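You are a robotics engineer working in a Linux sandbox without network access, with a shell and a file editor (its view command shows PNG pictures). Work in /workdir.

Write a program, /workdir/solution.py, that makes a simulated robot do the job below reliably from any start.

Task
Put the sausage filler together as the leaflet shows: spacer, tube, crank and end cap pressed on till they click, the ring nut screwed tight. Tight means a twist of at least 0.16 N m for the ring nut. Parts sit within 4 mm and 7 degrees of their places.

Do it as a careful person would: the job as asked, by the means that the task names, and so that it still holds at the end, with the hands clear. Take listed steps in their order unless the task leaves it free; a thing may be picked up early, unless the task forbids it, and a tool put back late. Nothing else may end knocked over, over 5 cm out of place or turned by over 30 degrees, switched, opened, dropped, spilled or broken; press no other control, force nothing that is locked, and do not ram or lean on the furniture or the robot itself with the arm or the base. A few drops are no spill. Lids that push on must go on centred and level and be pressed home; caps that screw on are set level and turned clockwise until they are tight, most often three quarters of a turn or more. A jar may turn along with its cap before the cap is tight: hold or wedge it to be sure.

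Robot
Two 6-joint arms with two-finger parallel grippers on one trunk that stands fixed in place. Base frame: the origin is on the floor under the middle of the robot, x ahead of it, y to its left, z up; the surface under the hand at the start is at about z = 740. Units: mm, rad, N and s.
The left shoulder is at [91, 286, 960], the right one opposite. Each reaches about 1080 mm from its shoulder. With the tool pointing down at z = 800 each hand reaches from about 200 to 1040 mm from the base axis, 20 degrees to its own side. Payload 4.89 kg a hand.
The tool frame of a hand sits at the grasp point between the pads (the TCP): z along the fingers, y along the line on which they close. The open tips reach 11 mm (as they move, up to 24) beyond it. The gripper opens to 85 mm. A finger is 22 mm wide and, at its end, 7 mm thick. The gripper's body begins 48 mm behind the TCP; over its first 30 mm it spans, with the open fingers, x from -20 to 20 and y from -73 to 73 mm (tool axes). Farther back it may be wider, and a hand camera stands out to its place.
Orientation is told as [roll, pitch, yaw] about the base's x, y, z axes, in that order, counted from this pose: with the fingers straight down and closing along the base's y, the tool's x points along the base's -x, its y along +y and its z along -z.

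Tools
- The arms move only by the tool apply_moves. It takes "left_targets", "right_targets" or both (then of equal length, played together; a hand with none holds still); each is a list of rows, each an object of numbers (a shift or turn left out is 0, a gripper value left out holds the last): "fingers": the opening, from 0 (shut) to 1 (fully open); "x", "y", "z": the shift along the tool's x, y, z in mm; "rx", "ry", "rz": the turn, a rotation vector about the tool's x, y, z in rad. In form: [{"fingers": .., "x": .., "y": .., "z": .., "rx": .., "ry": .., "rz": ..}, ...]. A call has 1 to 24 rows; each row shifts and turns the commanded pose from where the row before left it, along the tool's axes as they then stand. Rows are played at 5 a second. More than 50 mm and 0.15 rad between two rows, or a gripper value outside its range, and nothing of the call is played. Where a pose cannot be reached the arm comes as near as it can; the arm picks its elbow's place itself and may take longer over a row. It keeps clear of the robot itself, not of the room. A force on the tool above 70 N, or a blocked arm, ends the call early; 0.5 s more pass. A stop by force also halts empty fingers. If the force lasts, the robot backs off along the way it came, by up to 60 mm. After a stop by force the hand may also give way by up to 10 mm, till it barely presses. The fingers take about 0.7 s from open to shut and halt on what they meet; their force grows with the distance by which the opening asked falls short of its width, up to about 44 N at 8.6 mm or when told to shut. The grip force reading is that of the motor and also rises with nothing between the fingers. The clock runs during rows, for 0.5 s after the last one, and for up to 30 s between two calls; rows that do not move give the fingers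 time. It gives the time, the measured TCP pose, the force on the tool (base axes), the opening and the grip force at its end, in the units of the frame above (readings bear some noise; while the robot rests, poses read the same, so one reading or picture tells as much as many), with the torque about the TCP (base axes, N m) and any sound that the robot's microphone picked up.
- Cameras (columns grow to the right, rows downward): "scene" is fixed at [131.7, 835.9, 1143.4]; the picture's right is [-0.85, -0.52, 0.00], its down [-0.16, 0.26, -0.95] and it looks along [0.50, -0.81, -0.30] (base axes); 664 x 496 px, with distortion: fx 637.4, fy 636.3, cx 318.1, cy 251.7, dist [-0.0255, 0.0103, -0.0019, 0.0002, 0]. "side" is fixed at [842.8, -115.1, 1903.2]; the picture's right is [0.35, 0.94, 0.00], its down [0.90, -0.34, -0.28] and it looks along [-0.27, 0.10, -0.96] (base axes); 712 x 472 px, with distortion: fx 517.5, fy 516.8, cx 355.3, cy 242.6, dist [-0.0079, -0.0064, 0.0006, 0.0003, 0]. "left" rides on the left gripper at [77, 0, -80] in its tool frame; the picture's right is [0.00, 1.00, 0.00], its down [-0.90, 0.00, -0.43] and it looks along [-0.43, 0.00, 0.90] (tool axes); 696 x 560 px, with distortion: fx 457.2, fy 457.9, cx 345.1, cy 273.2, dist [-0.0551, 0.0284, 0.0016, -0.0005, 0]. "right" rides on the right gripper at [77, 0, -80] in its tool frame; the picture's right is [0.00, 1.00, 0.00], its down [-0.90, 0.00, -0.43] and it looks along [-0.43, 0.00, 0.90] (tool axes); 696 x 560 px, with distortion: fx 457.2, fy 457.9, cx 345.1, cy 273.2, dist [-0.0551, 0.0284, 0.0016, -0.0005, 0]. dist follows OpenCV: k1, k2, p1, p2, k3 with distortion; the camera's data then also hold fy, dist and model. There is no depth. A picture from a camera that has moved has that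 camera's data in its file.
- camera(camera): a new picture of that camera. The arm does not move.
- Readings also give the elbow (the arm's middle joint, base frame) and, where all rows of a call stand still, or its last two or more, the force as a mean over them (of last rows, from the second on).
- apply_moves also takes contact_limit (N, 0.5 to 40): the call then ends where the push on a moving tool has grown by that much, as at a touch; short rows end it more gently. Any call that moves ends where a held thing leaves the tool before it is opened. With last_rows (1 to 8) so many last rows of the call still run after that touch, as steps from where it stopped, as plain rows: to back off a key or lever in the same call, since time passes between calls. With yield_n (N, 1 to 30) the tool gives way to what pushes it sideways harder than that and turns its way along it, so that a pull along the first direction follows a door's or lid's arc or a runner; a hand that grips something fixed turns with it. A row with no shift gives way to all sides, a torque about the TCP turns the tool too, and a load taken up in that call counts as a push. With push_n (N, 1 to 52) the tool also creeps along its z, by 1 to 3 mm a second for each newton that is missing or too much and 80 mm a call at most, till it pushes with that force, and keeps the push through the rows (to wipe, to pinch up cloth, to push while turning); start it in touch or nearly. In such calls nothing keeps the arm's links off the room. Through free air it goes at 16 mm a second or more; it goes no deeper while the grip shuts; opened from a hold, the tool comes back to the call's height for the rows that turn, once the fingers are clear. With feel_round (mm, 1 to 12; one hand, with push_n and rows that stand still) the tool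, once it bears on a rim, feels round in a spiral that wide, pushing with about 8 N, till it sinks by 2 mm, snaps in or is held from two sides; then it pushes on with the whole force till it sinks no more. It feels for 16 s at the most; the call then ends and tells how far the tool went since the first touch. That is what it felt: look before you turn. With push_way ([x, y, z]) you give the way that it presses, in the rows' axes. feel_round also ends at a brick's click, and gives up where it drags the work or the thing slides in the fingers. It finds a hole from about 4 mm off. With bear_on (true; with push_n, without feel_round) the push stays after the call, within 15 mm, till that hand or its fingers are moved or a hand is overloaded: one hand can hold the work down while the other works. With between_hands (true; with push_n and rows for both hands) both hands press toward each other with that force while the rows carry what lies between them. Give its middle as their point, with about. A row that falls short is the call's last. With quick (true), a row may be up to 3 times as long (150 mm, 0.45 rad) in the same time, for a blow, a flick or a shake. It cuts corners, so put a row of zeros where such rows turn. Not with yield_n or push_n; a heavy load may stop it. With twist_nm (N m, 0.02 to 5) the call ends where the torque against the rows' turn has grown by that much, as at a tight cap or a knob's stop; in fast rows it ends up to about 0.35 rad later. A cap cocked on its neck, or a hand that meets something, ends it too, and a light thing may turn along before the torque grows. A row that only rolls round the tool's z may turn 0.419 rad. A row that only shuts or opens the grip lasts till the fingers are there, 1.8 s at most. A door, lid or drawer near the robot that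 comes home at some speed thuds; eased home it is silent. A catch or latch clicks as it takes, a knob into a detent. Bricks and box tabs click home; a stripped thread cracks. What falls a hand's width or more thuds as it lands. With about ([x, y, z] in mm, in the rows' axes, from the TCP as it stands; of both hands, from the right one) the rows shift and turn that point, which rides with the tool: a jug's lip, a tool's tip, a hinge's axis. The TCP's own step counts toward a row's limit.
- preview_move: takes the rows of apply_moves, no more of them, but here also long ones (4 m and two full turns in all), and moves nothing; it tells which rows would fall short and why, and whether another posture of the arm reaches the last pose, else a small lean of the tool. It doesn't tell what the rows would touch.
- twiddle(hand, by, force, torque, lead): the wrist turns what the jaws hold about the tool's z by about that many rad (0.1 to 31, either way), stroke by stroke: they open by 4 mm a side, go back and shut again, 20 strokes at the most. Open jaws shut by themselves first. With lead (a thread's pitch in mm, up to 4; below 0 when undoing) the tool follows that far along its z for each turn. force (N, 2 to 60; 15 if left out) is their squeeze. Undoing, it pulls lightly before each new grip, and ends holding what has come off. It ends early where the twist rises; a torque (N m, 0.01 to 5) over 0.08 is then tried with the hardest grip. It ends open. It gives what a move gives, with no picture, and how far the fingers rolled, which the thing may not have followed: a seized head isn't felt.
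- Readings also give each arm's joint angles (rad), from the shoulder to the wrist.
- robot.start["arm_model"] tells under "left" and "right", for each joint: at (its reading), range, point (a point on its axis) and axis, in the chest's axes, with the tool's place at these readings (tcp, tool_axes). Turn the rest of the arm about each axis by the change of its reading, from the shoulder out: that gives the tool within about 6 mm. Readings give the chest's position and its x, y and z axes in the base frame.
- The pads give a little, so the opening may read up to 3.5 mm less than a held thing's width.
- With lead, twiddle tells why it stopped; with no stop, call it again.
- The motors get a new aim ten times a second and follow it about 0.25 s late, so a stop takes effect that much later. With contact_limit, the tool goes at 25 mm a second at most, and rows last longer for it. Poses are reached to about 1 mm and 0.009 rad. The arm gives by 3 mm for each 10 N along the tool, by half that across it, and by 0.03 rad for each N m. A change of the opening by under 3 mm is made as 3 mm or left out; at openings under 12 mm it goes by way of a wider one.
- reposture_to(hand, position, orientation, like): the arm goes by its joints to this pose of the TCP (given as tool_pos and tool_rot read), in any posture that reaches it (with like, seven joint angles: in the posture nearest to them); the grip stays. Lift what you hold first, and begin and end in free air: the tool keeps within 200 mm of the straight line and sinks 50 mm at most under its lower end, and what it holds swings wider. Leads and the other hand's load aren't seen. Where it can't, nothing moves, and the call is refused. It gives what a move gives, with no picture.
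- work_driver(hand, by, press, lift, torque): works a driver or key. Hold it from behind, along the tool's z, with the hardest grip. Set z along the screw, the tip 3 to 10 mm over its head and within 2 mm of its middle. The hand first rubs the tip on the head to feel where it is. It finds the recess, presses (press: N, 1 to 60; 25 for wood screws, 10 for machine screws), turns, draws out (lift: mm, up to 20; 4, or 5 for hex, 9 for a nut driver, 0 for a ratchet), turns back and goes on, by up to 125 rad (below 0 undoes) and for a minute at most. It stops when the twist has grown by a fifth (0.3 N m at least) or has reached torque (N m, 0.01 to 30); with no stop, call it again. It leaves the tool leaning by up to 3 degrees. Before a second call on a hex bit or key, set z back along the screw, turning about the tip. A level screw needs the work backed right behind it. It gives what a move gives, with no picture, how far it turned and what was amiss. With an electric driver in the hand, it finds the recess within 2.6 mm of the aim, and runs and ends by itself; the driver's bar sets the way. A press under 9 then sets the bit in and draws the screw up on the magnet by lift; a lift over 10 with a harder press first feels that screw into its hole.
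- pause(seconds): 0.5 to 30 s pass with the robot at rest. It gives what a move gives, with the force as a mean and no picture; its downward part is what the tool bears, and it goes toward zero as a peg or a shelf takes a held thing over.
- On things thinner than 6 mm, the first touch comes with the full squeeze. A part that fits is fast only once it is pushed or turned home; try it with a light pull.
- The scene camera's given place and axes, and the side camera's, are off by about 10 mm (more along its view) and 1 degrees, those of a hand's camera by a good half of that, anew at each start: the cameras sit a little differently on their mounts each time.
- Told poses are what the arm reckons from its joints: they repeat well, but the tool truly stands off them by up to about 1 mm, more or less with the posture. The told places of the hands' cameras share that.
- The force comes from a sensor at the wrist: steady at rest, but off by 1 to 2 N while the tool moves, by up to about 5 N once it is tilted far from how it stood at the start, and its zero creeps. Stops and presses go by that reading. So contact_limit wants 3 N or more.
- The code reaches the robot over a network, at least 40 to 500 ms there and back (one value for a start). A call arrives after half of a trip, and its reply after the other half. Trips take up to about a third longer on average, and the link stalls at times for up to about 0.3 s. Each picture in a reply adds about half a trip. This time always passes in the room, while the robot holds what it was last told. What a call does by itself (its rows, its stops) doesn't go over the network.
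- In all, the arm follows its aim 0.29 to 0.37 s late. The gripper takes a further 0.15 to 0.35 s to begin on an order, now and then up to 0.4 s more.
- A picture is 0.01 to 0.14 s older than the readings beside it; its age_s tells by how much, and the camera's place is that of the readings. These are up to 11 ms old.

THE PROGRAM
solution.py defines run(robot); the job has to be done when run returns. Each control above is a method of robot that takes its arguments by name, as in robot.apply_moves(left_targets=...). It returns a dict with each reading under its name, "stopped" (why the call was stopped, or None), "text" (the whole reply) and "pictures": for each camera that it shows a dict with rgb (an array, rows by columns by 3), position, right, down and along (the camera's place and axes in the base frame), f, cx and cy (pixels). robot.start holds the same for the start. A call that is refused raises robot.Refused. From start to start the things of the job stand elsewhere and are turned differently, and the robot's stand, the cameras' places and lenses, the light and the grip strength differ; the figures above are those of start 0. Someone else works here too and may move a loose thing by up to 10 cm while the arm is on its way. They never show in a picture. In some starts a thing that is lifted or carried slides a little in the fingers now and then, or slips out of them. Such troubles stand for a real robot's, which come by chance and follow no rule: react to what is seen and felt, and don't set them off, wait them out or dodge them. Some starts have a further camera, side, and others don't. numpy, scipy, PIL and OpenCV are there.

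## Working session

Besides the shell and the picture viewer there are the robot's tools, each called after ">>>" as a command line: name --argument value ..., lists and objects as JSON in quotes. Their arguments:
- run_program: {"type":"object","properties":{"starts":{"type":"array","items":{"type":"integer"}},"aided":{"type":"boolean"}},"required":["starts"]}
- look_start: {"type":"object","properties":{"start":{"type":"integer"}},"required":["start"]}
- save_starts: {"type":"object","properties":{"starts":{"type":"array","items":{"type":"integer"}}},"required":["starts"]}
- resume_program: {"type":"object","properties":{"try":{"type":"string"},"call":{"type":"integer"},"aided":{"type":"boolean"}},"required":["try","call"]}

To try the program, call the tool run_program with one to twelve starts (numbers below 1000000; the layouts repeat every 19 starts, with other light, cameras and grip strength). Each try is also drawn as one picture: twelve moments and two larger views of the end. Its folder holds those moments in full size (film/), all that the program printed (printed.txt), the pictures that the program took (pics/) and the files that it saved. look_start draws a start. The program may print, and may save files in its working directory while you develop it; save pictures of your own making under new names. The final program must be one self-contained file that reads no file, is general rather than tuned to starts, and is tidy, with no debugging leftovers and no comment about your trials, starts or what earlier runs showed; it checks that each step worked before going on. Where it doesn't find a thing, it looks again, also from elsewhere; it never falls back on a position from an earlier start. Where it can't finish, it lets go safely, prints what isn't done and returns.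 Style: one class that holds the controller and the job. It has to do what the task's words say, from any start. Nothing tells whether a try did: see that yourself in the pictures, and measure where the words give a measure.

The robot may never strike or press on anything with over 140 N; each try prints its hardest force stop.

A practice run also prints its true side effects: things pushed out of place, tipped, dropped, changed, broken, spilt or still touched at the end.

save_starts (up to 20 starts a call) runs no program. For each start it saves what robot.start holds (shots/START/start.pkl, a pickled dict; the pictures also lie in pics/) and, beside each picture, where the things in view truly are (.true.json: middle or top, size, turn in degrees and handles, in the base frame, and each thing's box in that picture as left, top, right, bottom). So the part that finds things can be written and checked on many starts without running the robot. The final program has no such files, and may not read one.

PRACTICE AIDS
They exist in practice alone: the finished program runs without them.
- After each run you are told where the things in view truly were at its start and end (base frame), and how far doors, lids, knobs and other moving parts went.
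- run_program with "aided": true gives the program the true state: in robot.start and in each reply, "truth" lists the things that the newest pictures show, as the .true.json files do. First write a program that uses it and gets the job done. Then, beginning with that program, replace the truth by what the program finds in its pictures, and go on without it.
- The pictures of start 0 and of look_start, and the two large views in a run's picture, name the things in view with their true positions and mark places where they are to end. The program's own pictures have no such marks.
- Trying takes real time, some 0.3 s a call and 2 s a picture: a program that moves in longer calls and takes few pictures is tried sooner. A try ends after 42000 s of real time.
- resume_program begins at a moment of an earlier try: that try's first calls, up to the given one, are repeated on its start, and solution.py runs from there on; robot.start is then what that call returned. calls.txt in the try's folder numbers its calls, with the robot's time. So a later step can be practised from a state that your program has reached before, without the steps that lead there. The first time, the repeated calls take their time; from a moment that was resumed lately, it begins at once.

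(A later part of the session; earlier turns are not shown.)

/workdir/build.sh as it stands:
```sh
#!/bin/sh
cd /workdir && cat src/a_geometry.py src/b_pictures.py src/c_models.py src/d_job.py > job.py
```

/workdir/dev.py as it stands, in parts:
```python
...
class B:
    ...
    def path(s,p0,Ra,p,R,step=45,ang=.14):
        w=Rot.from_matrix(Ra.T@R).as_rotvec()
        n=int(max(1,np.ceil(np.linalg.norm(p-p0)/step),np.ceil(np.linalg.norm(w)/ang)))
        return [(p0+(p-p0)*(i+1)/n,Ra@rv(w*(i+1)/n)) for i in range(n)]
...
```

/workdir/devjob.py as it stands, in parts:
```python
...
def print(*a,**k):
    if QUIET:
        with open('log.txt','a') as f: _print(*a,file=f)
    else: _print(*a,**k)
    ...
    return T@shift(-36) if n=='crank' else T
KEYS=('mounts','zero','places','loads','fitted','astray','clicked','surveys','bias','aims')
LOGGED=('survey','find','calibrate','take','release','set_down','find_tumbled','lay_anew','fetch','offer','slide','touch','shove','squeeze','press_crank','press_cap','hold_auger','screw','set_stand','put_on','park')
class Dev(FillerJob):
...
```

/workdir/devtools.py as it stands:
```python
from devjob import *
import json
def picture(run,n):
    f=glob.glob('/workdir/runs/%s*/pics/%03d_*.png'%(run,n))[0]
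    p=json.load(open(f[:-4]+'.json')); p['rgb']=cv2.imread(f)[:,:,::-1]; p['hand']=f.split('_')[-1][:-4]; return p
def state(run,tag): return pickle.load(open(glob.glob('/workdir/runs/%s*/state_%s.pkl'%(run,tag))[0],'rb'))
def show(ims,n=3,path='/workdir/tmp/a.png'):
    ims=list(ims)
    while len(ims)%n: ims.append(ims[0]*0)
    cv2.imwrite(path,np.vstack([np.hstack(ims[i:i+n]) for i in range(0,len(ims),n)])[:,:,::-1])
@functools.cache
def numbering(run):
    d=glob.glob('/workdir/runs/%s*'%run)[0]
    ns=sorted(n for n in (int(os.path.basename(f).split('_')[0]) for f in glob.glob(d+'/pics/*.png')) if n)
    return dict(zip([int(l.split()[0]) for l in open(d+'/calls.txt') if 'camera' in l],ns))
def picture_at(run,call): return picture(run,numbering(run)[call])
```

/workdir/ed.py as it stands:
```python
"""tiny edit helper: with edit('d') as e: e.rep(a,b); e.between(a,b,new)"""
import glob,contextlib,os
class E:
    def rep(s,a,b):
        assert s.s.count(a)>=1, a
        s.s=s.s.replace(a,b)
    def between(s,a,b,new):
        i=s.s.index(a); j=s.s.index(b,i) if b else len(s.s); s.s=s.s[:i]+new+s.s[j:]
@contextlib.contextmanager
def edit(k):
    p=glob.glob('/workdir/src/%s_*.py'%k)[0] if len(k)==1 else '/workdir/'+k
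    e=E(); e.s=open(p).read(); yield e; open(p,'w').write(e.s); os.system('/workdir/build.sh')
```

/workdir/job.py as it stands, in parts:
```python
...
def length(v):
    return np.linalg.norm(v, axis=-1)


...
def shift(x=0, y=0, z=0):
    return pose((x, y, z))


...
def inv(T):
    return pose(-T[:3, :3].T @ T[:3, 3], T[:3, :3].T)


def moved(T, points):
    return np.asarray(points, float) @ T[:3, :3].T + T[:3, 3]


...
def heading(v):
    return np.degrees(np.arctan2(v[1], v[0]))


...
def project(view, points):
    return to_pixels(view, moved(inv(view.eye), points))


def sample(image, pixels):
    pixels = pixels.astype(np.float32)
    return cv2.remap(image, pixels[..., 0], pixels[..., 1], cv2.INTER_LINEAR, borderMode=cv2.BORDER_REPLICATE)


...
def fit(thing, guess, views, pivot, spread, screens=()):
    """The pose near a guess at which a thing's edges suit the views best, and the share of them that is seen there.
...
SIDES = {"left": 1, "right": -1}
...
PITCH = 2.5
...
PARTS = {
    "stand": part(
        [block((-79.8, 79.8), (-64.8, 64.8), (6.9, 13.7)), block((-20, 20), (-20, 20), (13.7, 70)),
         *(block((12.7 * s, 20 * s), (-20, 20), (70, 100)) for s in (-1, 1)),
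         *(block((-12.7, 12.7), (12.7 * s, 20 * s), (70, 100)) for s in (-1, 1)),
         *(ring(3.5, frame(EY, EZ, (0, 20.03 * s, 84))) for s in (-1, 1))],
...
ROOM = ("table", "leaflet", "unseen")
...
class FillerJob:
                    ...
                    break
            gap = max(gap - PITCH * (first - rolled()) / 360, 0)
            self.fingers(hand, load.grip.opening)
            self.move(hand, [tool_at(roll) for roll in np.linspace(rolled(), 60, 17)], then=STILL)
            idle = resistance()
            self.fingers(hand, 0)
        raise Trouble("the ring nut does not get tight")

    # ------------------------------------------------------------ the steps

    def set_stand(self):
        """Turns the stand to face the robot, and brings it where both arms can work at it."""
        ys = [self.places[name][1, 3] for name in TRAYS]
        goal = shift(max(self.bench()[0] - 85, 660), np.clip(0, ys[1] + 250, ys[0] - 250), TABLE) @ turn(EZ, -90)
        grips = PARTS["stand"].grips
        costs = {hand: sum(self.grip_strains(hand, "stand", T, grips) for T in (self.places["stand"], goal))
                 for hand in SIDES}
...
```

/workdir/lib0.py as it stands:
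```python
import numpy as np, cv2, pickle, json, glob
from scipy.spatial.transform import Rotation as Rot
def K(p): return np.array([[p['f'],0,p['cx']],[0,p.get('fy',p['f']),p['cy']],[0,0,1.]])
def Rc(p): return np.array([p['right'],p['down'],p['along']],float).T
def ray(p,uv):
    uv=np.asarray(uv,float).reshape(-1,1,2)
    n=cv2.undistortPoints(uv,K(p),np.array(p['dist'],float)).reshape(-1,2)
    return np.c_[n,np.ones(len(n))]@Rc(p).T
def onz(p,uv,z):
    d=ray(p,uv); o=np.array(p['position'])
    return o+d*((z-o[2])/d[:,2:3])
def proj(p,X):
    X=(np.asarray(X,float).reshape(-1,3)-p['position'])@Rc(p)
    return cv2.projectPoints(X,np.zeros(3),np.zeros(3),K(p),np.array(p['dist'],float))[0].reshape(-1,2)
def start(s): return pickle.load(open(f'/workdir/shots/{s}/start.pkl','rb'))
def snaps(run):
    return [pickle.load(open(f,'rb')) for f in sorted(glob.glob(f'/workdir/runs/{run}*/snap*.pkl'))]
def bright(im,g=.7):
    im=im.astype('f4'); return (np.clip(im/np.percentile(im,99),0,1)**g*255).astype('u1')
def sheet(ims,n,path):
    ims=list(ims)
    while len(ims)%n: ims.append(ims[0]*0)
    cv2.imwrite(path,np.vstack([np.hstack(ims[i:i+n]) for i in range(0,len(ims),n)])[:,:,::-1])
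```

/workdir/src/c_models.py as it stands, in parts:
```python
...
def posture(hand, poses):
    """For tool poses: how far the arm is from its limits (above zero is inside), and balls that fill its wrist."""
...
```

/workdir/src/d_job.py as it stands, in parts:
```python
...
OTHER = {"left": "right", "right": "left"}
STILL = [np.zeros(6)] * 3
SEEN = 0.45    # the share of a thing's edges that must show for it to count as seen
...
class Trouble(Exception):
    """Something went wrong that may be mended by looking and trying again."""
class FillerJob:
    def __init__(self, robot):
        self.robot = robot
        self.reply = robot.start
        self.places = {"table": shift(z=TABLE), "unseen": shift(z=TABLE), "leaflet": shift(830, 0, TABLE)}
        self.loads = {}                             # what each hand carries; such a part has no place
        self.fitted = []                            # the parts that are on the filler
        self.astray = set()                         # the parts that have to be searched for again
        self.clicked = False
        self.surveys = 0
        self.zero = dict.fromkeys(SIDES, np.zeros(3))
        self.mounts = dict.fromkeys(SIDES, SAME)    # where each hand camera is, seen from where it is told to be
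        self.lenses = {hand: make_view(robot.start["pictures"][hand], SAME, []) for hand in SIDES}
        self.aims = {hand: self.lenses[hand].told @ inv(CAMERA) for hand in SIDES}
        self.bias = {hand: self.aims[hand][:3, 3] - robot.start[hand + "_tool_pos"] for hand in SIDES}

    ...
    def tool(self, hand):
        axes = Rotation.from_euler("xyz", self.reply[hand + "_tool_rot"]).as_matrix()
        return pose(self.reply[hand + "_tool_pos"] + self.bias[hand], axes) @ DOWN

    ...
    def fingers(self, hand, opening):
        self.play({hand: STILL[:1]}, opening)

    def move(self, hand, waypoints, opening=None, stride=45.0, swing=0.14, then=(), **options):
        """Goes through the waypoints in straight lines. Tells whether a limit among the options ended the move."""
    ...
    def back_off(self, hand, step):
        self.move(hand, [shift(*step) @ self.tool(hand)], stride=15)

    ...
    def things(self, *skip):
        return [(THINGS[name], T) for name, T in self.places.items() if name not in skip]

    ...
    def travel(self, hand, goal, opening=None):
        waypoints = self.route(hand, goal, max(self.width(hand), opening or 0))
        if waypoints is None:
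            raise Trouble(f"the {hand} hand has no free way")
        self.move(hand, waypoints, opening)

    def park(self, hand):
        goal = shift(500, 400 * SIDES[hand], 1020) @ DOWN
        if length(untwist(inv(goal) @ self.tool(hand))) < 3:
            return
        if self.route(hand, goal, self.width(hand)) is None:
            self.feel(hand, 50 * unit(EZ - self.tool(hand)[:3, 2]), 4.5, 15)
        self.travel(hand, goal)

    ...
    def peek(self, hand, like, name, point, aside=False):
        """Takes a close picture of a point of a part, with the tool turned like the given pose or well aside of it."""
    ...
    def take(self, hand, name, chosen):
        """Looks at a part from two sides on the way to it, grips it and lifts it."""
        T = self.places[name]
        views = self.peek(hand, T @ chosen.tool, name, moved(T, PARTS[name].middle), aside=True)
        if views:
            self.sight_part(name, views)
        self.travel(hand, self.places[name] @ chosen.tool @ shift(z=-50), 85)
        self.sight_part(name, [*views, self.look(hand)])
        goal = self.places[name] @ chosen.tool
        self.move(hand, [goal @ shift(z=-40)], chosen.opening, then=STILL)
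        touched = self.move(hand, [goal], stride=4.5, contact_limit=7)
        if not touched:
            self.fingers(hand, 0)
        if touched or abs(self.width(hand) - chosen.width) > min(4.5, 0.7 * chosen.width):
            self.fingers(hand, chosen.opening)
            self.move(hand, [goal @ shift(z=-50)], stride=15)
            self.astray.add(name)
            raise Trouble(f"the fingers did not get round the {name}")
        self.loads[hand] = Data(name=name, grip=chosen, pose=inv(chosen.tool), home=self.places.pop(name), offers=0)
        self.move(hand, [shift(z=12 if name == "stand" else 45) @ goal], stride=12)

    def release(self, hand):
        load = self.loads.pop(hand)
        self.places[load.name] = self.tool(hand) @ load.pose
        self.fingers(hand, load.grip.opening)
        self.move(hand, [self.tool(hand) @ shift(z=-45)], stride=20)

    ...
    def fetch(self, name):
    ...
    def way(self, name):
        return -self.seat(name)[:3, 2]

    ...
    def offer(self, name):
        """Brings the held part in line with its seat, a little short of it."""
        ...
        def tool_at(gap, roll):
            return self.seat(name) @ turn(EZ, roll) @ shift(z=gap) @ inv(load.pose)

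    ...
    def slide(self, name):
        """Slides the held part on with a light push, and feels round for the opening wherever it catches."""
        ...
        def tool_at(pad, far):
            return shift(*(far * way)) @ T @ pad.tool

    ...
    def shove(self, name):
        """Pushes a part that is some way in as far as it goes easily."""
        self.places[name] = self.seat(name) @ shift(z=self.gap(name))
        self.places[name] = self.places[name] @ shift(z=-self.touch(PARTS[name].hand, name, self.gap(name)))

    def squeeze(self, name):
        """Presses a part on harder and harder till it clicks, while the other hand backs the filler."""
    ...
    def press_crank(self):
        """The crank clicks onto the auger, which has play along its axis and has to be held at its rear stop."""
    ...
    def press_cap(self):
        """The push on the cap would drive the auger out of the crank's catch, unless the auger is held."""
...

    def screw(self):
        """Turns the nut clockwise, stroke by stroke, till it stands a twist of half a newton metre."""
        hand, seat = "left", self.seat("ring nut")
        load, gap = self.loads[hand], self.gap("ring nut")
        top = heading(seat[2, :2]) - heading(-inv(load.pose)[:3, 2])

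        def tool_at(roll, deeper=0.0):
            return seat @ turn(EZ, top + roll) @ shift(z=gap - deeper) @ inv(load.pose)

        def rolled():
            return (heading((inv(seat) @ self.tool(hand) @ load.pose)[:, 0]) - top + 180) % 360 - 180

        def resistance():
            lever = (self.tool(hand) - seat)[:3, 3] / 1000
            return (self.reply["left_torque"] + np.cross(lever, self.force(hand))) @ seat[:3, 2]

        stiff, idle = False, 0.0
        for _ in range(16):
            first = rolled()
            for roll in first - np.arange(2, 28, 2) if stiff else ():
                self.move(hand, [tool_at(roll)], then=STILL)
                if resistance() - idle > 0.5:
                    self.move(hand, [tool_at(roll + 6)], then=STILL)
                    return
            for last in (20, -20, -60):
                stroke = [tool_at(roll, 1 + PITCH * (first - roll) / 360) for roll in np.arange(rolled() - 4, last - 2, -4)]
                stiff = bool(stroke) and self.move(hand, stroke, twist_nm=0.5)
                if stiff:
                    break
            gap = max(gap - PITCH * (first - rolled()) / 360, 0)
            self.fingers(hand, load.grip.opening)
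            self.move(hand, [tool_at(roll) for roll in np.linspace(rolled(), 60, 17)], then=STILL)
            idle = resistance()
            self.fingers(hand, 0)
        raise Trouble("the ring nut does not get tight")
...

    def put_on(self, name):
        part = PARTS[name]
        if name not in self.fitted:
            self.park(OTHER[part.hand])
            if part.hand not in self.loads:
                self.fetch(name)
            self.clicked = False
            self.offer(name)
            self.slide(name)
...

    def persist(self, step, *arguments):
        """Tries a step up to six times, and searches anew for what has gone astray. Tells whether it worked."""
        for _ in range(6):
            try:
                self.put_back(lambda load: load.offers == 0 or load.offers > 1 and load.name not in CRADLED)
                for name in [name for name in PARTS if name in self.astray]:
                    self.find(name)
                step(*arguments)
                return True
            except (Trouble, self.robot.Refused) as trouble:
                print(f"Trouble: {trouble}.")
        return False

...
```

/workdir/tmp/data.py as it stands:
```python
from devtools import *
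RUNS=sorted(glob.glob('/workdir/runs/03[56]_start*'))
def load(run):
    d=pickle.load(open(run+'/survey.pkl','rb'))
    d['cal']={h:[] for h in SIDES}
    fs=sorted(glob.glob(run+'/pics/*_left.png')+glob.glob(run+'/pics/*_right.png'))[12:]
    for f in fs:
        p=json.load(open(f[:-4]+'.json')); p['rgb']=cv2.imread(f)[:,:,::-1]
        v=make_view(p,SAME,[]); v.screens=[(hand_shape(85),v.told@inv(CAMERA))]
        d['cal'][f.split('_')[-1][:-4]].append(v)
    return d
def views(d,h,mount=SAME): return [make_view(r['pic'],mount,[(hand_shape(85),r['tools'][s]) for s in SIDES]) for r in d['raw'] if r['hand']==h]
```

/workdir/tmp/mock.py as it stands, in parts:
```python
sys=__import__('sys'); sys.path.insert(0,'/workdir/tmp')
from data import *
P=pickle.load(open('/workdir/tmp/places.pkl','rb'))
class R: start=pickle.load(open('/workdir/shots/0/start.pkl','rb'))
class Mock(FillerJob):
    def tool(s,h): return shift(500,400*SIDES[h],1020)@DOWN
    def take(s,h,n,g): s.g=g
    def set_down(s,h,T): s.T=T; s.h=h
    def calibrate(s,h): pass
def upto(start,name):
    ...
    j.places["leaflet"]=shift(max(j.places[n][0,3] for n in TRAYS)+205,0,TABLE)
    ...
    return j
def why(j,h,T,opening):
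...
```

```bash
cd /workdir; cat > /tmp/e.py <<'EOF'
from ed import *
with edit('d') as e:
    e.between("    def screw(self):","        def tool_at(roll, deeper=0.0):",'''    def screw(self):
        """Turns the nut clockwise, stroke by stroke, till it stands a twist of half a newton metre."""
        hand, seat = "left", self.seat("ring nut")
        load, gap = self.loads[hand], self.gap("ring nut")
        top = heading(seat[2, :2]) - heading(-inv(load.pose)[:3, 2])

''')
    e.rep('''                    self.move(hand, [tool_at(roll + 6)], then=STILL)
                    return
''','''                    self.move(hand, [tool_at(roll + 6)], then=STILL)
                    self.fast = True
                    return
''')
    e.rep('''                stroke = [tool_at(roll, 1 + PITCH * (first - roll) / 360) for roll in np.arange(rolled() - 4, last - 2, -4)]
''','''                rolls = np.arange(rolled() - 4, last - 2, -4)
                stroke = [tool_at(roll, 1 + PITCH * (first - roll) / 360) for roll in rolls]
''')
    e.rep('''            self.fingers(hand, 0)
        raise Trouble("the ring nut does not get tight")
''','''            self.fingers(hand, 0)

    def screw_again(self):
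        """Takes hold of the nut where it sits on the thread, and screws on."""
        T = self.seat("ring nut") @ shift(z=self.gap("ring nut"))
        hold = min(PARTS["ring nut"].grips, key=lambda each: T[2] @ each.tool[:, 2])
        self.travel("left", T @ hold.tool @ shift(z=-50), hold.opening)
        self.move("left", [T @ hold.tool], stride=4.5, contact_limit=7)
        self.fingers("left", 0)
        self.loads["left"] = Data(name="ring nut", grip=hold, pose=inv(hold.tool))
        self.while_held("ring nut", self.screw)
''')
    e.between("    def put_on(self, name):","    def persist(",'''    def while_held(self, name, action):
        """Does something with the held part on the filler, and lets go of it whatever happens."""
        try:
            action()
        finally:
            if PARTS[name].hand in self.loads:
                self.release(PARTS[name].hand)

    def confirm(self, name):
        """Looks whether a part is on the filler where it was left. If it isn't, it has to be searched for."""
        part, T = PARTS[name], self.places[name]
        middle, screens = moved(T, part.middle), self.things(name, *ROOM)
        self.park(OTHER[part.hand])
        hold = min((T @ each.tool for each in part.grips), key=lambda tool: tool[2, 2] + 0.2 * tool[0, 0])
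        for aside in (False, True):
            views = self.peek(part.hand, hold, name, middle, aside)
            if views and fit(part, T, views, shift(*middle), (2, 2, 2, 2, 2, 2), screens).share > SEEN - 0.1:
                return
        self.fitted.remove(name)
        self.astray.add(name)
        del self.places[name]
        raise Trouble(f"the {name} is not on the filler")

    def put_on(self, name):
        part = PARTS[name]
        if name not in self.fitted:
            self.park(OTHER[part.hand])
            if part.hand not in self.loads:
                self.fetch(name)
            self.fast = False
            self.offer(name)
            self.slide(name)
            self.fitted.append(name)
            self.while_held(name, {"tube": lambda: self.squeeze(name), "ring nut": self.screw}.get(name, bool))
        elif name != "auger":
            self.confirm(name)
        if name == "ring nut" and not self.fast:
            self.screw_again()
        elif name == "crank" and not self.fast:
            self.press_crank()
        elif name == "end cap" and not self.fast:
            self.press_cap()
        elif part.stop or part.clicks and not self.fast:
            self.shove(name)
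            if part.clicks:
                self.squeeze(name)
            self.back_off(part.hand, -25 * self.way(name))
        if (part.clicks or name == "ring nut") and not self.fast:
            raise Trouble(f"the {name} is not fast")
        if part.stop and self.gap(name) > 3:
            raise Trouble(f"the {name} is not quite in")
        self.places[name] = self.seat(name)
        if not (part.stop or self.fast):
            self.confirm(name)

''')
    e.rep("self.clicked = False\n        self.surveys","self.fast = False                           # whether the part that is being put on has clicked or is tight\n        self.surveys")
    e.rep("self.clicked","self.fast")
with edit('devjob.py') as e:
    e.rep("'clicked'","'fast'"); e.rep("'screw',","'screw','screw_again','confirm',")
EOF
./py /tmp/e.py; grep -n "fast" src/d_job.py
```

```text
21:        self.fast = False                           # whether the part that is being put on has clicked or is tight
49:        self.fast |= any(sound in str(self.reply.get("heard")) for sound in ("snap", "click"))
374:        """Fits the stand, or the barrel with what is fast on it, and moves all fitted parts along with it."""
625:            if not self.fast:
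662:            if not self.fast:
717:                    self.fast = True
789:            self.fast = False
796:        if name == "ring nut" and not self.fast:
798:        elif name == "crank" and not self.fast:
800:        elif name == "end cap" and not self.fast:
802:        elif part.stop or part.clicks and not self.fast:
807:        if (part.clicks or name == "ring nut") and not self.fast:
808:            raise Trouble(f"the {name} is not fast")
812:        if not (part.stop or self.fast):
```

```bash
cd /workdir; cat > /tmp/e.py <<'EOF'
from ed import *
with edit('d') as e:
    e.rep("self.fast = False                           # whether the part that is being put on has clicked or is tight","self.clicked = False                        # whether the part that is being put on has clicked")
    e.rep("                    self.fast = True\n","")
    e.rep("self.fast","self.clicked")
    e.between('''            self.fingers(hand, 0)

    def screw_again''',"    # ------------------------------------------------------------ the steps",'''            self.fingers(hand, 0)
        raise Trouble("the ring nut does not get tight")

    def regrip(self, name):
        """Takes hold of a part that is on the filler, from above."""
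        part, T = PARTS[name], self.seat(name) @ shift(z=self.gap(name))
        hold = min(part.grips, key=lambda each: T[2] @ each.tool[:, 2])
        self.travel(part.hand, T @ hold.tool @ shift(z=-50), hold.opening)
        if self.move(part.hand, [T @ hold.tool], stride=4.5, contact_limit=7):
            raise Trouble(f"the fingers did not get round the {name}")
        self.fingers(part.hand, 0)
        self.loads[part.hand] = Data(name=name, grip=hold, pose=inv(hold.tool))
        del self.places[name]

''')
    e.between("    def while_held(","    def confirm(","")
    e.between("    def confirm(","    def persist(",'''    def confirm(self, name):
        """Looks whether a part is on the filler where it was left. If it isn't, it has to be searched for."""
        part, T = PARTS[name], self.places[name]
        middle, screens = moved(T, part.middle), self.things(name, *ROOM)
        like = min((T @ each.tool for each in part.grips), key=lambda tool: tool[2, 2] + 0.2 * tool[0, 0])
        for aside in (False, True):
            views = self.peek(part.hand, like, name, middle, aside)
            if views and fit(part, T, views, shift(*middle), (3, 3, 2, 2, 2, 2), screens).share > SEEN - 0.1:
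                return
        if views:
            self.fitted.remove(name)
            self.astray.add(name)
            del self.places[name]
        raise Trouble(f"the {name} is not to be seen on the filler")

    def bring(self, name):
        """Takes a part, and slides it on as far as it goes easily."""
        hand = PARTS[name].hand
        self.park(OTHER[hand])
        if hand not in self.loads:
            self.fetch(name)
        self.clicked = False
        self.offer(name)
        self.slide(name)

    def put_on(self, name):
        part = PARTS[name]
        if name in self.fitted:
            for hand in SIDES:
                self.park(hand)
            if name not in ("auger", "ring nut"):
                self.confirm(name)
            if name == "ring nut":
                self.regrip(name)
        else:
            self.bring(name)
        if part.hand in self.loads:
            try:
                if name == "tube":
                    self.squeeze(name)
                if name == "ring nut":
                    self.screw()
            finally:
                if part.hand in self.loads:
                    self.fitted = [*dict.fromkeys([*self.fitted, name])]
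                    self.release(part.hand)
        if name == "crank" and not self.clicked:
            self.press_crank()
        elif name == "end cap" and not self.clicked:
            self.press_cap()
        elif part.stop or part.clicks and not self.clicked:
            self.shove(name)
            if part.clicks:
                self.squeeze(name)
            self.back_off(part.hand, -25 * self.way(name))
        if part.clicks and not self.clicked:
            raise Trouble(f"the {name} has not clicked")
        if part.stop and self.gap(name) > 3:
            raise Trouble(f"the {name} is not quite in")
        self.places[name] = self.seat(name)
        if part.hand == "right" and not part.clicks:
            self.confirm(name)

''')
with edit('devjob.py') as e:
    e.rep("'fast'","'clicked'"); e.rep("'screw_again',","'regrip',")
EOF
./py /tmp/e.py; cat > tmp/launch.py <<'EOF'
import sys; sys.path.insert(0,'/workdir')
from devjob import *
def run(robot): Dev(robot).run()
EOF
cp tmp/launch.py solution.py; rm -f HUSH; ./py -c "import devjob"; python -m pyflakes job.py 2>&1 | head
```

```text
python3.13: No module named pyflakes
```

>>> run_program --starts '[48,49,60,63]' --aided true

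```text
start 48: the program ran to its end; ended at 1110 s after 493 calls; force stops 0; side effects: none; picture: runs/048_start48/film.png
truly, at the start (base frame, mm): filler stand middle [748.0, 111.0, 790.0], turned -134.0 degrees; filler barrel middle [843.0, -140.0, 807.0], turned -91.0 degrees; lock pin middle [668.0, 377.0, 763.0], turned -92.0 degrees; feed auger middle [867.0, 422.0, 767.0], turned -2.0 degrees; thrust collar middle [776.0, -119.0, 749.0], turned 143.0 degrees; feed hopper middle [854.0, -374.0, 764.0], turned 8.0 degrees; meat pusher middle [746.0, -380.0, 785.0], turned 117.0 degrees; star spacer middle [748.0, 549.0, 753.0], turned -48.0 degrees; sausage tube middle [793.0, 356.0, 761.0], turned -122.0 degrees; ring nut middle [657.0, 434.0, 759.0], turned 6.0 degrees; hand crank middle [599.0, -268.0, 756.0], turned -64.0 degrees; end cap middle [607.0, -142.0, 753.0], turned 40.0 degrees; green tray middle [763.0, 434.0, 754.0], turned -92.0 degrees; orange tray middle [751.0, -193.0, 755.0], turned -92.0 degrees
truly, at the end (base frame, mm): filler stand middle [672.0, 55.0, 790.0], turned -89.0 degrees; filler barrel middle [673.0, 50.0, 875.0], turned -88.0 degrees; lock pin middle [665.0, 54.0, 823.0], turned -92.0 degrees; feed auger middle [673.0, 37.0, 867.0], turned 1.0 degrees; thrust collar middle [673.0, 1.0, 866.0], turned 1.0 degrees; feed hopper middle [672.0, 46.0, 944.0], turned 13.0 degrees; meat pusher middle [672.0, 46.0, 943.0], turned 148.0 degrees; star spacer middle [672.0, 97.0, 868.0], turned -179.0 degrees; sausage tube middle [672.0, 135.0, 868.0], turned -179.0 degrees; ring nut middle [672.0, 97.0, 868.0], turned -179.0 degrees; hand crank middle [675.0, -35.0, 831.0], turned 1.0 degrees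; end cap middle [674.0, -28.0, 867.0], turned -179.0 degrees; green tray middle [763.0, 435.0, 754.0], turned -92.0 degrees; orange tray middle [751.0, -193.0, 755.0], turned -92.0 degrees
Trouble: the hopper is not where it was.
The filler is put together.

start 49: the program ran to its end; ended at 1004 s after 466 calls; force stops 0; side effects: none; picture: runs/048_start49/film.png
truly, at the start (base frame, mm): filler stand middle [690.0, 88.0, 790.0], turned 110.0 degrees; filler barrel middle [797.0, -149.0, 807.0], turned -89.0 degrees; lock pin middle [610.0, 324.0, 763.0], turned -85.0 degrees; feed auger middle [802.0, 394.0, 767.0], turned 5.0 degrees; thrust collar middle [562.0, -290.0, 749.0], turned -141.0 degrees; feed hopper middle [726.0, -269.0, 768.0], turned 163.0 degrees; meat pusher middle [613.0, -355.0, 785.0], turned 145.0 degrees; star spacer middle [722.0, 430.0, 752.0], turned -27.0 degrees; sausage tube middle [729.0, 334.0, 761.0], turned -98.0 degrees; ring nut middle [620.0, 417.0, 759.0], turned -60.0 degrees; hand crank middle [592.0, -111.0, 756.0], turned -178.0 degrees; end cap middle [578.0, -241.0, 753.0], turned 88.0 degrees; green tray middle [697.0, 393.0, 754.0], turned -85.0 degrees; orange tray middle [707.0, -205.0, 755.0], turned -90.0 degrees
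truly, at the end (base frame, mm): filler stand middle [659.0, 46.0, 790.0], turned -89.0 degrees; filler barrel middle [660.0, 41.0, 875.0], turned -88.0 degrees; lock pin middle [652.0, 45.0, 823.0], turned -92.0 degrees; feed auger middle [660.0, 27.0, 867.0], turned 1.0 degrees; thrust collar middle [661.0, -8.0, 866.0], turned -179.0 degrees; feed hopper middle [660.0, 37.0, 944.0], turned 138.0 degrees; meat pusher middle [661.0, 37.0, 943.0], turned -179.0 degrees; star spacer middle [660.0, 88.0, 868.0], turned -179.0 degrees; sausage tube middle [659.0, 126.0, 868.0], turned -179.0 degrees; ring nut middle [660.0, 88.0, 868.0], turned -179.0 degrees; hand crank middle [661.0, -44.0, 831.0], turned 6.0 degrees; end cap middle [661.0, -37.0, 867.0], turned 0.0 degrees; green tray middle [696.0, 393.0, 754.0], turned -85.0 degrees; orange tray middle [707.0, -205.0, 755.0], turned -90.0 degrees
The filler is put together.

start 60: the program ran to its end; ended at 1026 s after 468 calls; force stops 0; side effects: none; picture: runs/048_start60/film.png
truly, at the start (base frame, mm): filler stand middle [745.0, 71.0, 790.0], turned -36.0 degrees; filler barrel middle [897.0, -199.0, 807.0], turned -89.0 degrees; lock pin middle [721.0, 305.0, 763.0], turned -89.0 degrees; feed auger middle [918.0, 358.0, 767.0], turned 1.0 degrees; thrust collar middle [790.0, -431.0, 745.0], turned 32.0 degrees; feed hopper middle [888.0, -347.0, 768.0], turned -5.0 degrees; meat pusher middle [717.0, -407.0, 785.0], turned 98.0 degrees; star spacer middle [792.0, 519.0, 751.0], turned 136.0 degrees; sausage tube middle [926.0, 468.0, 761.0], turned -23.0 degrees; ring nut middle [686.0, 410.0, 759.0], turned 146.0 degrees; hand crank middle [800.0, -207.0, 756.0],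 turned -93.0 degrees; end cap middle [741.0, -286.0, 753.0], turned 144.0 degrees; green tray middle [813.0, 366.0, 754.0], turned -89.0 degrees
truly, at the end (base frame, mm): filler stand middle [726.0, 0.0, 790.0], turned -90.0 degrees; filler barrel middle [726.0, -5.0, 875.0], turned -88.0 degrees; lock pin middle [718.0, -1.0, 823.0], turned -89.0 degrees; feed auger middle [727.0, -19.0, 867.0], turned 0.0 degrees; thrust collar middle [727.0, -55.0, 866.0], turned -180.0 degrees; feed hopper middle [727.0, -9.0, 944.0], turned 19.0 degrees; meat pusher middle [727.0, -8.0, 943.0], turned 125.0 degrees; star spacer middle [726.0, 42.0, 868.0], turned 0.0 degrees; sausage tube middle [726.0, 80.0, 868.0], turned -180.0 degrees; ring nut middle [726.0, 42.0, 868.0], turned -180.0 degrees; hand crank middle [726.0, -90.0, 831.0], turned 180.0 degrees; end cap middle [727.0, -83.0, 867.0], turned -180.0 degrees; green tray middle [812.0, 366.0, 754.0], turned -89.0 degrees; orange tray middle [807.0, -255.0, 755.0], turned -90.0 degrees
The filler is put together.

start 63: the program ran to its end; ended at 649 s after 319 calls; force stops 0; side effects: none; picture: runs/048_start63/film.png
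truly, at the start (base frame, mm): filler stand middle [828.0, -46.0, 790.0], turned -101.0 degrees; filler barrel middle [934.0, -257.0, 807.0], turned -85.0 degrees; lock pin middle [764.0, 195.0, 763.0], turned -90.0 degrees; feed auger middle [961.0, 246.0, 767.0], turned 0.0 degrees; thrust collar middle [699.0, -261.0, 749.0], turned 119.0 degrees; feed hopper middle [907.0, -418.0, 768.0], turned -53.0 degrees; meat pusher middle [810.0, -537.0, 785.0], turned 46.0 degrees; star spacer middle [894.0, 329.0, 752.0], turned -132.0 degrees; sausage tube middle [817.0, 427.0, 757.0], turned 108.0 degrees; ring nut middle [883.0, 229.0, 759.0], turned 115.0 degrees; hand crank middle [805.0, -267.0, 756.0], turned -51.0 degrees; end cap middle [713.0, -340.0, 753.0], turned -18.0 degrees
truly, at the end (base frame, mm): filler stand middle [767.0, -1.0, 790.0], turned -90.0 degrees; filler barrel middle [766.0, -6.0, 875.0], turned 94.0 degrees; lock pin middle [759.0, -1.0, 823.0], turned -90.0 degrees; feed auger middle [767.0, -21.0, 867.0], turned 1.0 degrees; thrust collar middle [699.0, -261.0, 749.0], turned 119.0 degrees; feed hopper middle [907.0, -418.0, 768.0], turned -53.0 degrees; meat pusher middle [810.0, -537.0, 785.0], turned 46.0 degrees; star spacer middle [766.0, 41.0, 868.0], turned 1.0 degrees; sausage tube middle [765.0, 79.0, 868.0], turned -179.0 degrees; ring nut middle [766.0, 41.0, 868.0], turned -179.0 degrees; hand crank middle [805.0, -267.0, 756.0], turned -51.0 degrees; end cap middle [713.0, -340.0, 753.0], turned -18.0 degrees
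Trouble: the left hand has no free way.
Trouble: the left hand has no free way.
Trouble: the left hand has no free way.
Trouble: the left hand has no free way.
Trouble: the left hand has no free way.
Trouble: the left hand has no free way.
Trouble: the left hand has no free way.
Not done: thrust collar, crank, end cap, hopper, pusher.
```

```bash
cd /workdir; python brief.py 048; sed -n '/SCREW/,$p' runs/048_start63/log.txt | cut -c1-220 | tail -42; grep -h -A2 CONFIRM runs/048_start*/log.txt | grep fit | cut -c1-130
```

```text
048_start48 lay x2 POP@#419 hopper is not where it was. <2x #1 0.79(838,-398,764 t0) true [838,-397,764] t0> The filler is put together.
048_start49 lay x2 The filler is put together.
048_start60 lay POP@#413 The filler is put together.
048_start63 left hand has no free way. x7 Not done: thrust collar, crank, end cap, hopper, pusher.
#265 t517 SCREW
  #302 t614.9 l 10 {'twist_nm': 0.5} [761.1, 52.5, 871.5] F [4.6, -0.8, 0.0] T [0.09, -0.26, 0.31] w 58.8 stopped in row 10 (left hand): the torque grew by the amount asked 
#308 t628 RELEASE left
== saved ring nut call 310 t 630.9
#310 t631 PUT_ON thrust collar
!! Trouble: the left hand has no free way.
#311 t633 PUT_ON thrust collar
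!! Trouble: the left hand has no free way.
#312 t634 PUT_ON thrust collar
!! Trouble: the left hand has no free way.
#313 t636 PUT_ON thrust collar
!! Trouble: the left hand has no free way.
#314 t638 PUT_ON thrust collar
!! Trouble: the left hand has no free way.
#315 t639 PUT_ON thrust collar
!! Trouble: the left hand has no free way.
== saved thrust collar call 316 t 640.8
== saved put_back call 316 t 640.8
!! Trouble: the left hand has no free way.
!! Not done: thrust collar, crank, end cap, hopper, pusher.
  fit124 barrel share 0.77 d [-1.02  1.04  1.52] [-0.01  0.17 -0.42] mid [670.76  50.99 875.6 ] swell 0.001 0.1s
  fit149 thrust collar share 0.77 d [ 0.05 -0.25 -1.82] [0.54 0.02 0.04] mid [674.56   0.57 865.44] swell -0.001 0.1s
  fit180 hopper share 0.83 d [0.01 0.34 2.08] [-0.56  0.57 -0.  ] mid [672.36  45.26 944.14] swell 0.001 0.2s
  fit185 pusher share 0.85 d [-0.55  0.46  0.85] [-0.58  1.31 -0.  ] mid [671.39  45.93 942.63] swell 0.001 0.1s
  fit128 barrel share 0.81 d [-1.22  0.19  1.78] [ 0.13 -0.11 -0.29] mid [658.2  41.9 875.8] swell 0.001 0.1s
  fit153 thrust collar share 0.79 d [ 0.64 -0.25 -1.29] [0.33 0.01 0.25] mid [660.91  -8.3  865.72] swell -0.001 0.1s
  fit176 hopper share 0.86 d [-0.02 -0.04  1.52] [-0.24 -0.24  0.  ] mid [659.97  36.7  944.54] swell 0.001 0.2s
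  fit181 pusher share 0.87 d [-0.43  0.44  0.51] [-0.49  0.39  0.  ] mid [659.76  36.88 942.83] swell 0.001 0.1s
  fit128 barrel share 0.82 d [-0.31 -0.76  1.12] [ 0.77 -0.2  -0.06] mid [725.74  -4.58 874.75] swell 0.001 0.1s
  fit153 thrust collar share 0.80 d [ 0.28 -0.21 -1.81] [0.54 0.   0.1 ] mid [726.78 -54.04 865.05] swell -0.001 0.1s
  fit179 hopper share 0.88 d [-0.03 -1.23  0.66] [ 0.11 -0.4   0.  ] mid [726.52 -10.02 943.24] swell 0.000 0.2s
  fit184 pusher share 0.86 d [0.04 0.02 0.14] [-0.46 -0.29  0.  ] mid [727.25  -9.05 941.68] swell 0.000 0.1s
  fit118 barrel share 0.83 d [0.57 0.62 0.7 ] [0.32 0.15 0.12] mid [767.53  -4.28 875.35] swell 0.000 0.1s
```

View /workdir/runs/048_start63/film.png

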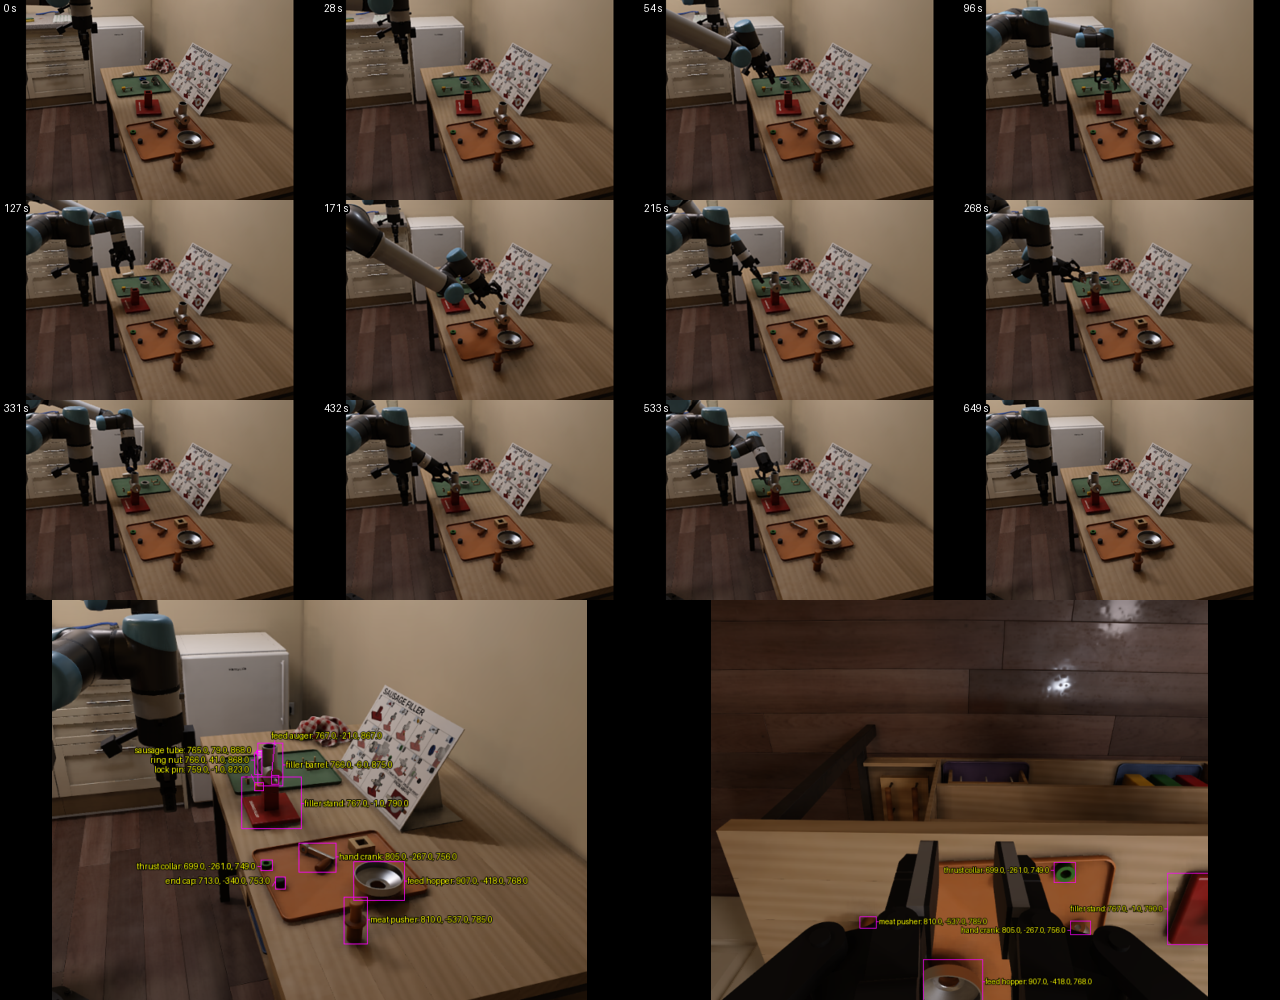

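```bash
cd /workdir; cat > tmp/t12.py <<'EOF'
sys=__import__('sys'); sys.path.insert(0,'/workdir/tmp')
from mock import *
for tag in ('ring_nut','thrust_collar'):
    d=pickle.load(open('runs/048_start63/state_%s.pkl'%tag,'rb'))
    j=FillerJob(R)
    for k in ('places','bias','aims','reply','fitted','loads'): setattr(j,k,d[k])
    T=j.tool('left'); print(T[:3,3],T[:3,2],T[:3,0],posture('left',[T])[0],why(j,'left',T,75),j.reply['left_joint angles'])
EOF
./py tmp/t12.py; for s in 48 60; do grep -B12 -A8 "'pop" runs/048_start$s/log.txt | cut -c1-200; echo; done
```

```text
[771.7   53.58 870.99] [-0.6  -0.7  -0.38] [-0.58  0.71 -0.4 ] [[-0.3  15.67 28.12  3.71  5.77]] arm[-0.3 15.7 28.1  3.7  5.8] [0.073, 1.449, 0.0, 0.033, 0.522, 0.735, -1.536]
[780.7   80.08 918.19] [-0.57 -0.72 -0.4 ] [-0.59  0.7  -0.41] [[-0.31 15.68 28.22  3.74  5.76]] arm[-0.3 15.7 28.2  3.7  5.8] [0.038, 1.391, 0.0, 0.026, 0.478, 0.74, -1.539]
  fit170 end cap share 0.28 d [ 1.72  0.24 -2.6 ] [-0.18 -0.57 -0.46] mid [ 629.12 -110.65  900.94] swell 0.002 0.0s
  fit171 end cap share 0.53 d [1.36 0.3  0.99] [  0.34 -13.25   0.16] mid [ 627.81 -108.3   901.62] swell 0.000 0.0s
  fit172 filler share 0.61 d [ 1.52  0.3  -0.21] [ 1.01  0.12 -0.75] mid [672.88  53.   860.15] swell 0.000 0.4s
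#409 t914 SLIDE end cap
  #410 t917.3 r 10 {'contact_limit': 6} [668.4, -47.8, 871.7] F [1.1, 0.9, 0.3] T [-0.25, 0.05, 0.04] w 21.6 stopped in row 10 (right hand): CONTACT 
  gap 0.0
#410 t917 RELEASE right
#412 t920 PRESS_CAP
#414 t929 HOLD_AUGER 49 12
  #417 t935.4 l 12 {'contact_limit': 6} [672.7, -10.7, 901.9] F [0.0, 0.4, 2.4] T [-0.05, 0.01, 0.04] w 0.0 stopped in row 12 (left hand): CONTACT 
  went 4.1
#418 t937 TOUCH right end cap 0
  #419 t942.4 r 18  [648.7, -110.2, 886.4] F [1.4, 1.9, 1.4] T [-0.26, 0.11, 0.08] w 36.3  {'heard': 'pop'}
  #423 t949.0 r 8 {'contact_limit': 6} [669.1, -65.1, 866.8] F [0.9, 0.3, 0.8] T [-0.19, 0.02, 0.07] w 0.0 stopped in row 8 (right hand): CONTACT 
  went 1.9
  #425 t955.3 r 12 {'contact_limit': 16, 'last_rows': 3} [668.8, -83.0, 867.4] F [1.6, 2.7, 0.9] T [-0.27, 0.09, 0.03] w 0.0  {'heard': 'snap'}
  #427 t959.2 l 6  [672.7, -13.3, 898.8] F [-0.89, -4.24, 21.68] T [0.01, 0.03, 0.04] w 0.0  {'heard': 'snap'}
== saved end cap call 431 t 967.1
#431 t967 PUT_ON hopper
#432 t972 FETCH hopper
#433 t973 TAKE right hopper

  fit172 end cap share 0.32 d [-0.85 -0.74 -4.17] [-0.33  3.47 -0.75] mid [ 715.88 -126.11  915.04] swell 0.001 0.0s
  fit173 end cap share 0.39 d [ 3.86 -0.13  1.04] [-0.48 -4.82 -0.19] mid [ 716.   -125.66  912.04] swell 0.001 0.0s
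  fit174 filler share 0.66 d [ 2.35 -0.37  0.07] [0.5  0.06 0.85] mid [725.27  -2.77 860.18] swell 0.001 0.3s
#402 t884 SLIDE end cap
  #403 t886.8 r 10 {'contact_limit': 6} [724.8, -102.6, 875.9] F [-1.4, -1.9, -0.3] T [-0.11, -0.1, -0.2] w 21.7 stopped in row 10 (right hand): CONTACT 
  gap -1.5
#403 t887 RELEASE right
#405 t889 PRESS_CAP
#407 t897 HOLD_AUGER 49 12
  #410 t903.4 l 12 {'contact_limit': 6} [726.4, -67.8, 902.9] F [-0.8, 0.6, 1.3] T [-0.01, -0.02, 0.02] w 0.0 stopped in row 12 (left hand): CONTACT 
  went 4.6
#411 t905 TOUCH right end cap 0
  #413 t911.4 r 1  [710.4, -169.0, 891.9] F [-0.98, 1.07, 1.83] T [-0.28, -0.02, -0.24] w 0.0  {'heard': 'pop'}
  #416 t916.3 r 8 {'contact_limit': 6} [724.0, -120.2, 867.5] F [-0.6, -1.3, 2.1] T [-0.29, 0.04, -0.18] w 0.0 stopped in row 8 (right hand): CONTACT 
  went 3.7
  #418 t922.3 r 12 {'contact_limit': 16, 'last_rows': 3} [724.6, -139.0, 868.1] F [-1.4, 0.7, 1.4] T [-0.23, -0.01, -0.22] w 0.0  
  #420 t928.9 r 14 {'contact_limit': 24, 'last_rows': 3} [724.1, -137.5, 867.5] F [-1.0, 0.8, 1.6] T [-0.25, 0.02, -0.18] w 0.0  {'heard': 'snap'}
  #422 t932.5 l 6  [726.5, -72.4, 899.3] F [-0.88, -7.66, 25.1] T [0.05, 0.07, 0.03] w 0.0  {'heard': 'snap'}
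== saved end cap call 426 t 939.8
#426 t940 PUT_ON hopper
#427 t944 FETCH hopper
```

```bash
cd /workdir; cat runs/*/log.txt runs/*/printed.txt 2>/dev/null | grep -o "'heard': '[^']*'" | sort | uniq -c; for f in runs/04[4-8]*/log.txt; do echo $f $(awk '/PUT_ON/{p=$4" "$5} /heard/{match($0,/heard.: .[^}]*/); printf "%s:%s; ", p, substr($0,RSTART+9,RLENGTH-10)}' $f); done | grep -v 04[67]_ | cut -c1-330
```

```text
      6 'heard': 'pop'
      1 'heard': 'pop, pop'
      3 'heard': 'pop, snap'
     89 'heard': 'snap'
      1 'heard': 'snap, pop'
     24 'heard': 'thud'
runs/044_start38/log.txt spacer :snap; spacer :snap; tube :snap; tube :snap; crank :snap', 'TEXT': ['a touch in row 9; it went on from row 12'; end cap:snap', 'TEXT': ['a touch in row 8; it went on from row 10';
runs/044_start40/log.txt
runs/044_start41/log.txt
runs/044_start46/log.txt spacer :snap; spacer :snap; tube :snap; tube :snap; crank :snap', 'TEXT': ['a touch in row 7; it went on from row 10'; end cap:snap', 'TEXT': ['a touch in row 10; it went on from row 12';
runs/045_start39/log.txt spacer :snap; spacer :snap; tube :snap; tube :snap; crank :snap; end cap:snap;
runs/045_start40/log.txt spacer :snap; spacer :snap; tube :snap; tube :snap;
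runs/045_start41/log.txt spacer :snap; spacer :snap;
runs/045_start42/log.txt spacer :snap; spacer :snap; tube :snap; tube :snap; crank :snap; end cap:snap, pop; end cap:snap;
runs/045_start43/log.txt spacer :snap; spacer :snap; tube :snap; tube :snap; crank :snap; end cap:snap;
runs/045_start44/log.txt spacer :snap; spacer :snap; tube :snap; tube :snap;
runs/048_start48/log.txt spacer :snap; spacer :snap; tube :snap; tube :snap; crank :snap; end cap:pop; end cap:snap; end cap:snap;
runs/048_start49/log.txt spacer :snap; spacer :snap; tube :snap; tube :snap; crank :snap; end cap:snap;
runs/048_start60/log.txt spacer :snap; spacer :snap; tube :snap; tube :snap; crank :snap; end cap:pop; end cap:snap; end cap:snap;
runs/048_start63/log.txt spacer :snap; spacer :snap; tube :snap; tube :snap;
```

```bash
cd /workdir; cat > tmp/t13.py <<'EOF'
sys=__import__('sys'); sys.path.insert(0,'/workdir/tmp')
from data import *
M=pickle.load(open('tmp/mounts.pkl','rb')); P=pickle.load(open('tmp/places.pkl','rb'))
rows=[]
for run in RUNS:
    d=load(run); b=np.mean([P[run][n][:3,3] for n in TRAYS],0)
    v=views(d,'left',M[run]['left'])[4]
    xs=np.arange(b[0]-330,b[0]-100,1.); ys=np.arange(-20,60,1.)
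    im=sample(v.image,project(v,np.stack(np.meshgrid(xs,ys,TABLE),-1)[:,:,0])).mean(0)
    g=length(im[3:]-im[:-3]); print(run[-2:],'bench %.0f'%b[0],'edge rel %.0f'%(xs[np.argmax(g[:170])+1]-b[0]),'stand',P[run]['stand'][:2,3].round(),'trays',[P[run][n][:2,3].round() for n in TRAYS])
EOF
./py tmp/t13.py
```

```text
19 bench 650 edge rel -204 stand [590.  46.] trays [array([642., 288.]), array([ 658., -297.])]
20 bench 650 edge rel -205 stand [645. 113.] trays [array([662., 450.]), array([ 639., -235.])]
21 bench 753 edge rel -207 stand [793.  40.] trays [array([743., 352.]), array([ 763., -242.])]
22 bench 810 edge rel -213 stand [745.  71.] trays [array([813., 367.]), array([ 807., -254.])]
23 bench 657 edge rel -211 stand [661.  -1.] trays [array([664., 340.]), array([ 650., -294.])]
24 bench 689 edge rel -196 stand [603. -58.] trays [array([691., 221.]), array([ 688., -382.])]
25 bench 852 edge rel -206 stand [828. -46.] trays [array([856., 257.]), array([ 849., -321.])]
26 bench 852 edge rel -205 stand [859.  65.] trays [array([849., 367.]), array([ 855., -254.])]
27 bench 703 edge rel -212 stand [673. -73.] trays [array([699., 221.]), array([ 707., -381.])]
28 bench 708 edge rel -216 stand [722.  42.] trays [array([708., 298.]), array([ 707., -306.])]
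29 bench 758 edge rel -213 stand [748. 111.] trays [array([763., 434.]), array([ 753., -193.])]
30 bench 702 edge rel -210 stand [690.  88.] trays [array([697., 392.]), array([ 707., -204.])]
31 bench 699 edge rel -208 stand [659. -23.] trays [array([692., 288.]), array([ 706., -284.])]
32 bench 648 edge rel -203 stand [550. -39.] trays [array([637., 339.]), array([ 659., -304.])]
33 bench 747 edge rel -201 stand [765.   4.] trays [array([747., 338.]), array([ 747., -286.])]
34 bench 694 edge rel -202 stand [651.  33.] trays [array([695., 387.]), array([ 694., -244.])]
35 bench 697 edge rel -201 stand [669. -19.] trays [array([710., 239.]), array([ 685., -334.])]
36 bench 849 edge rel -203 stand [857.  13.] trays [array([857., 309.]), array([ 841., -283.])]
37 bench 803 edge rel -207 stand [801. -34.] trays [array([804., 187.]), array([ 801., -384.])]
```

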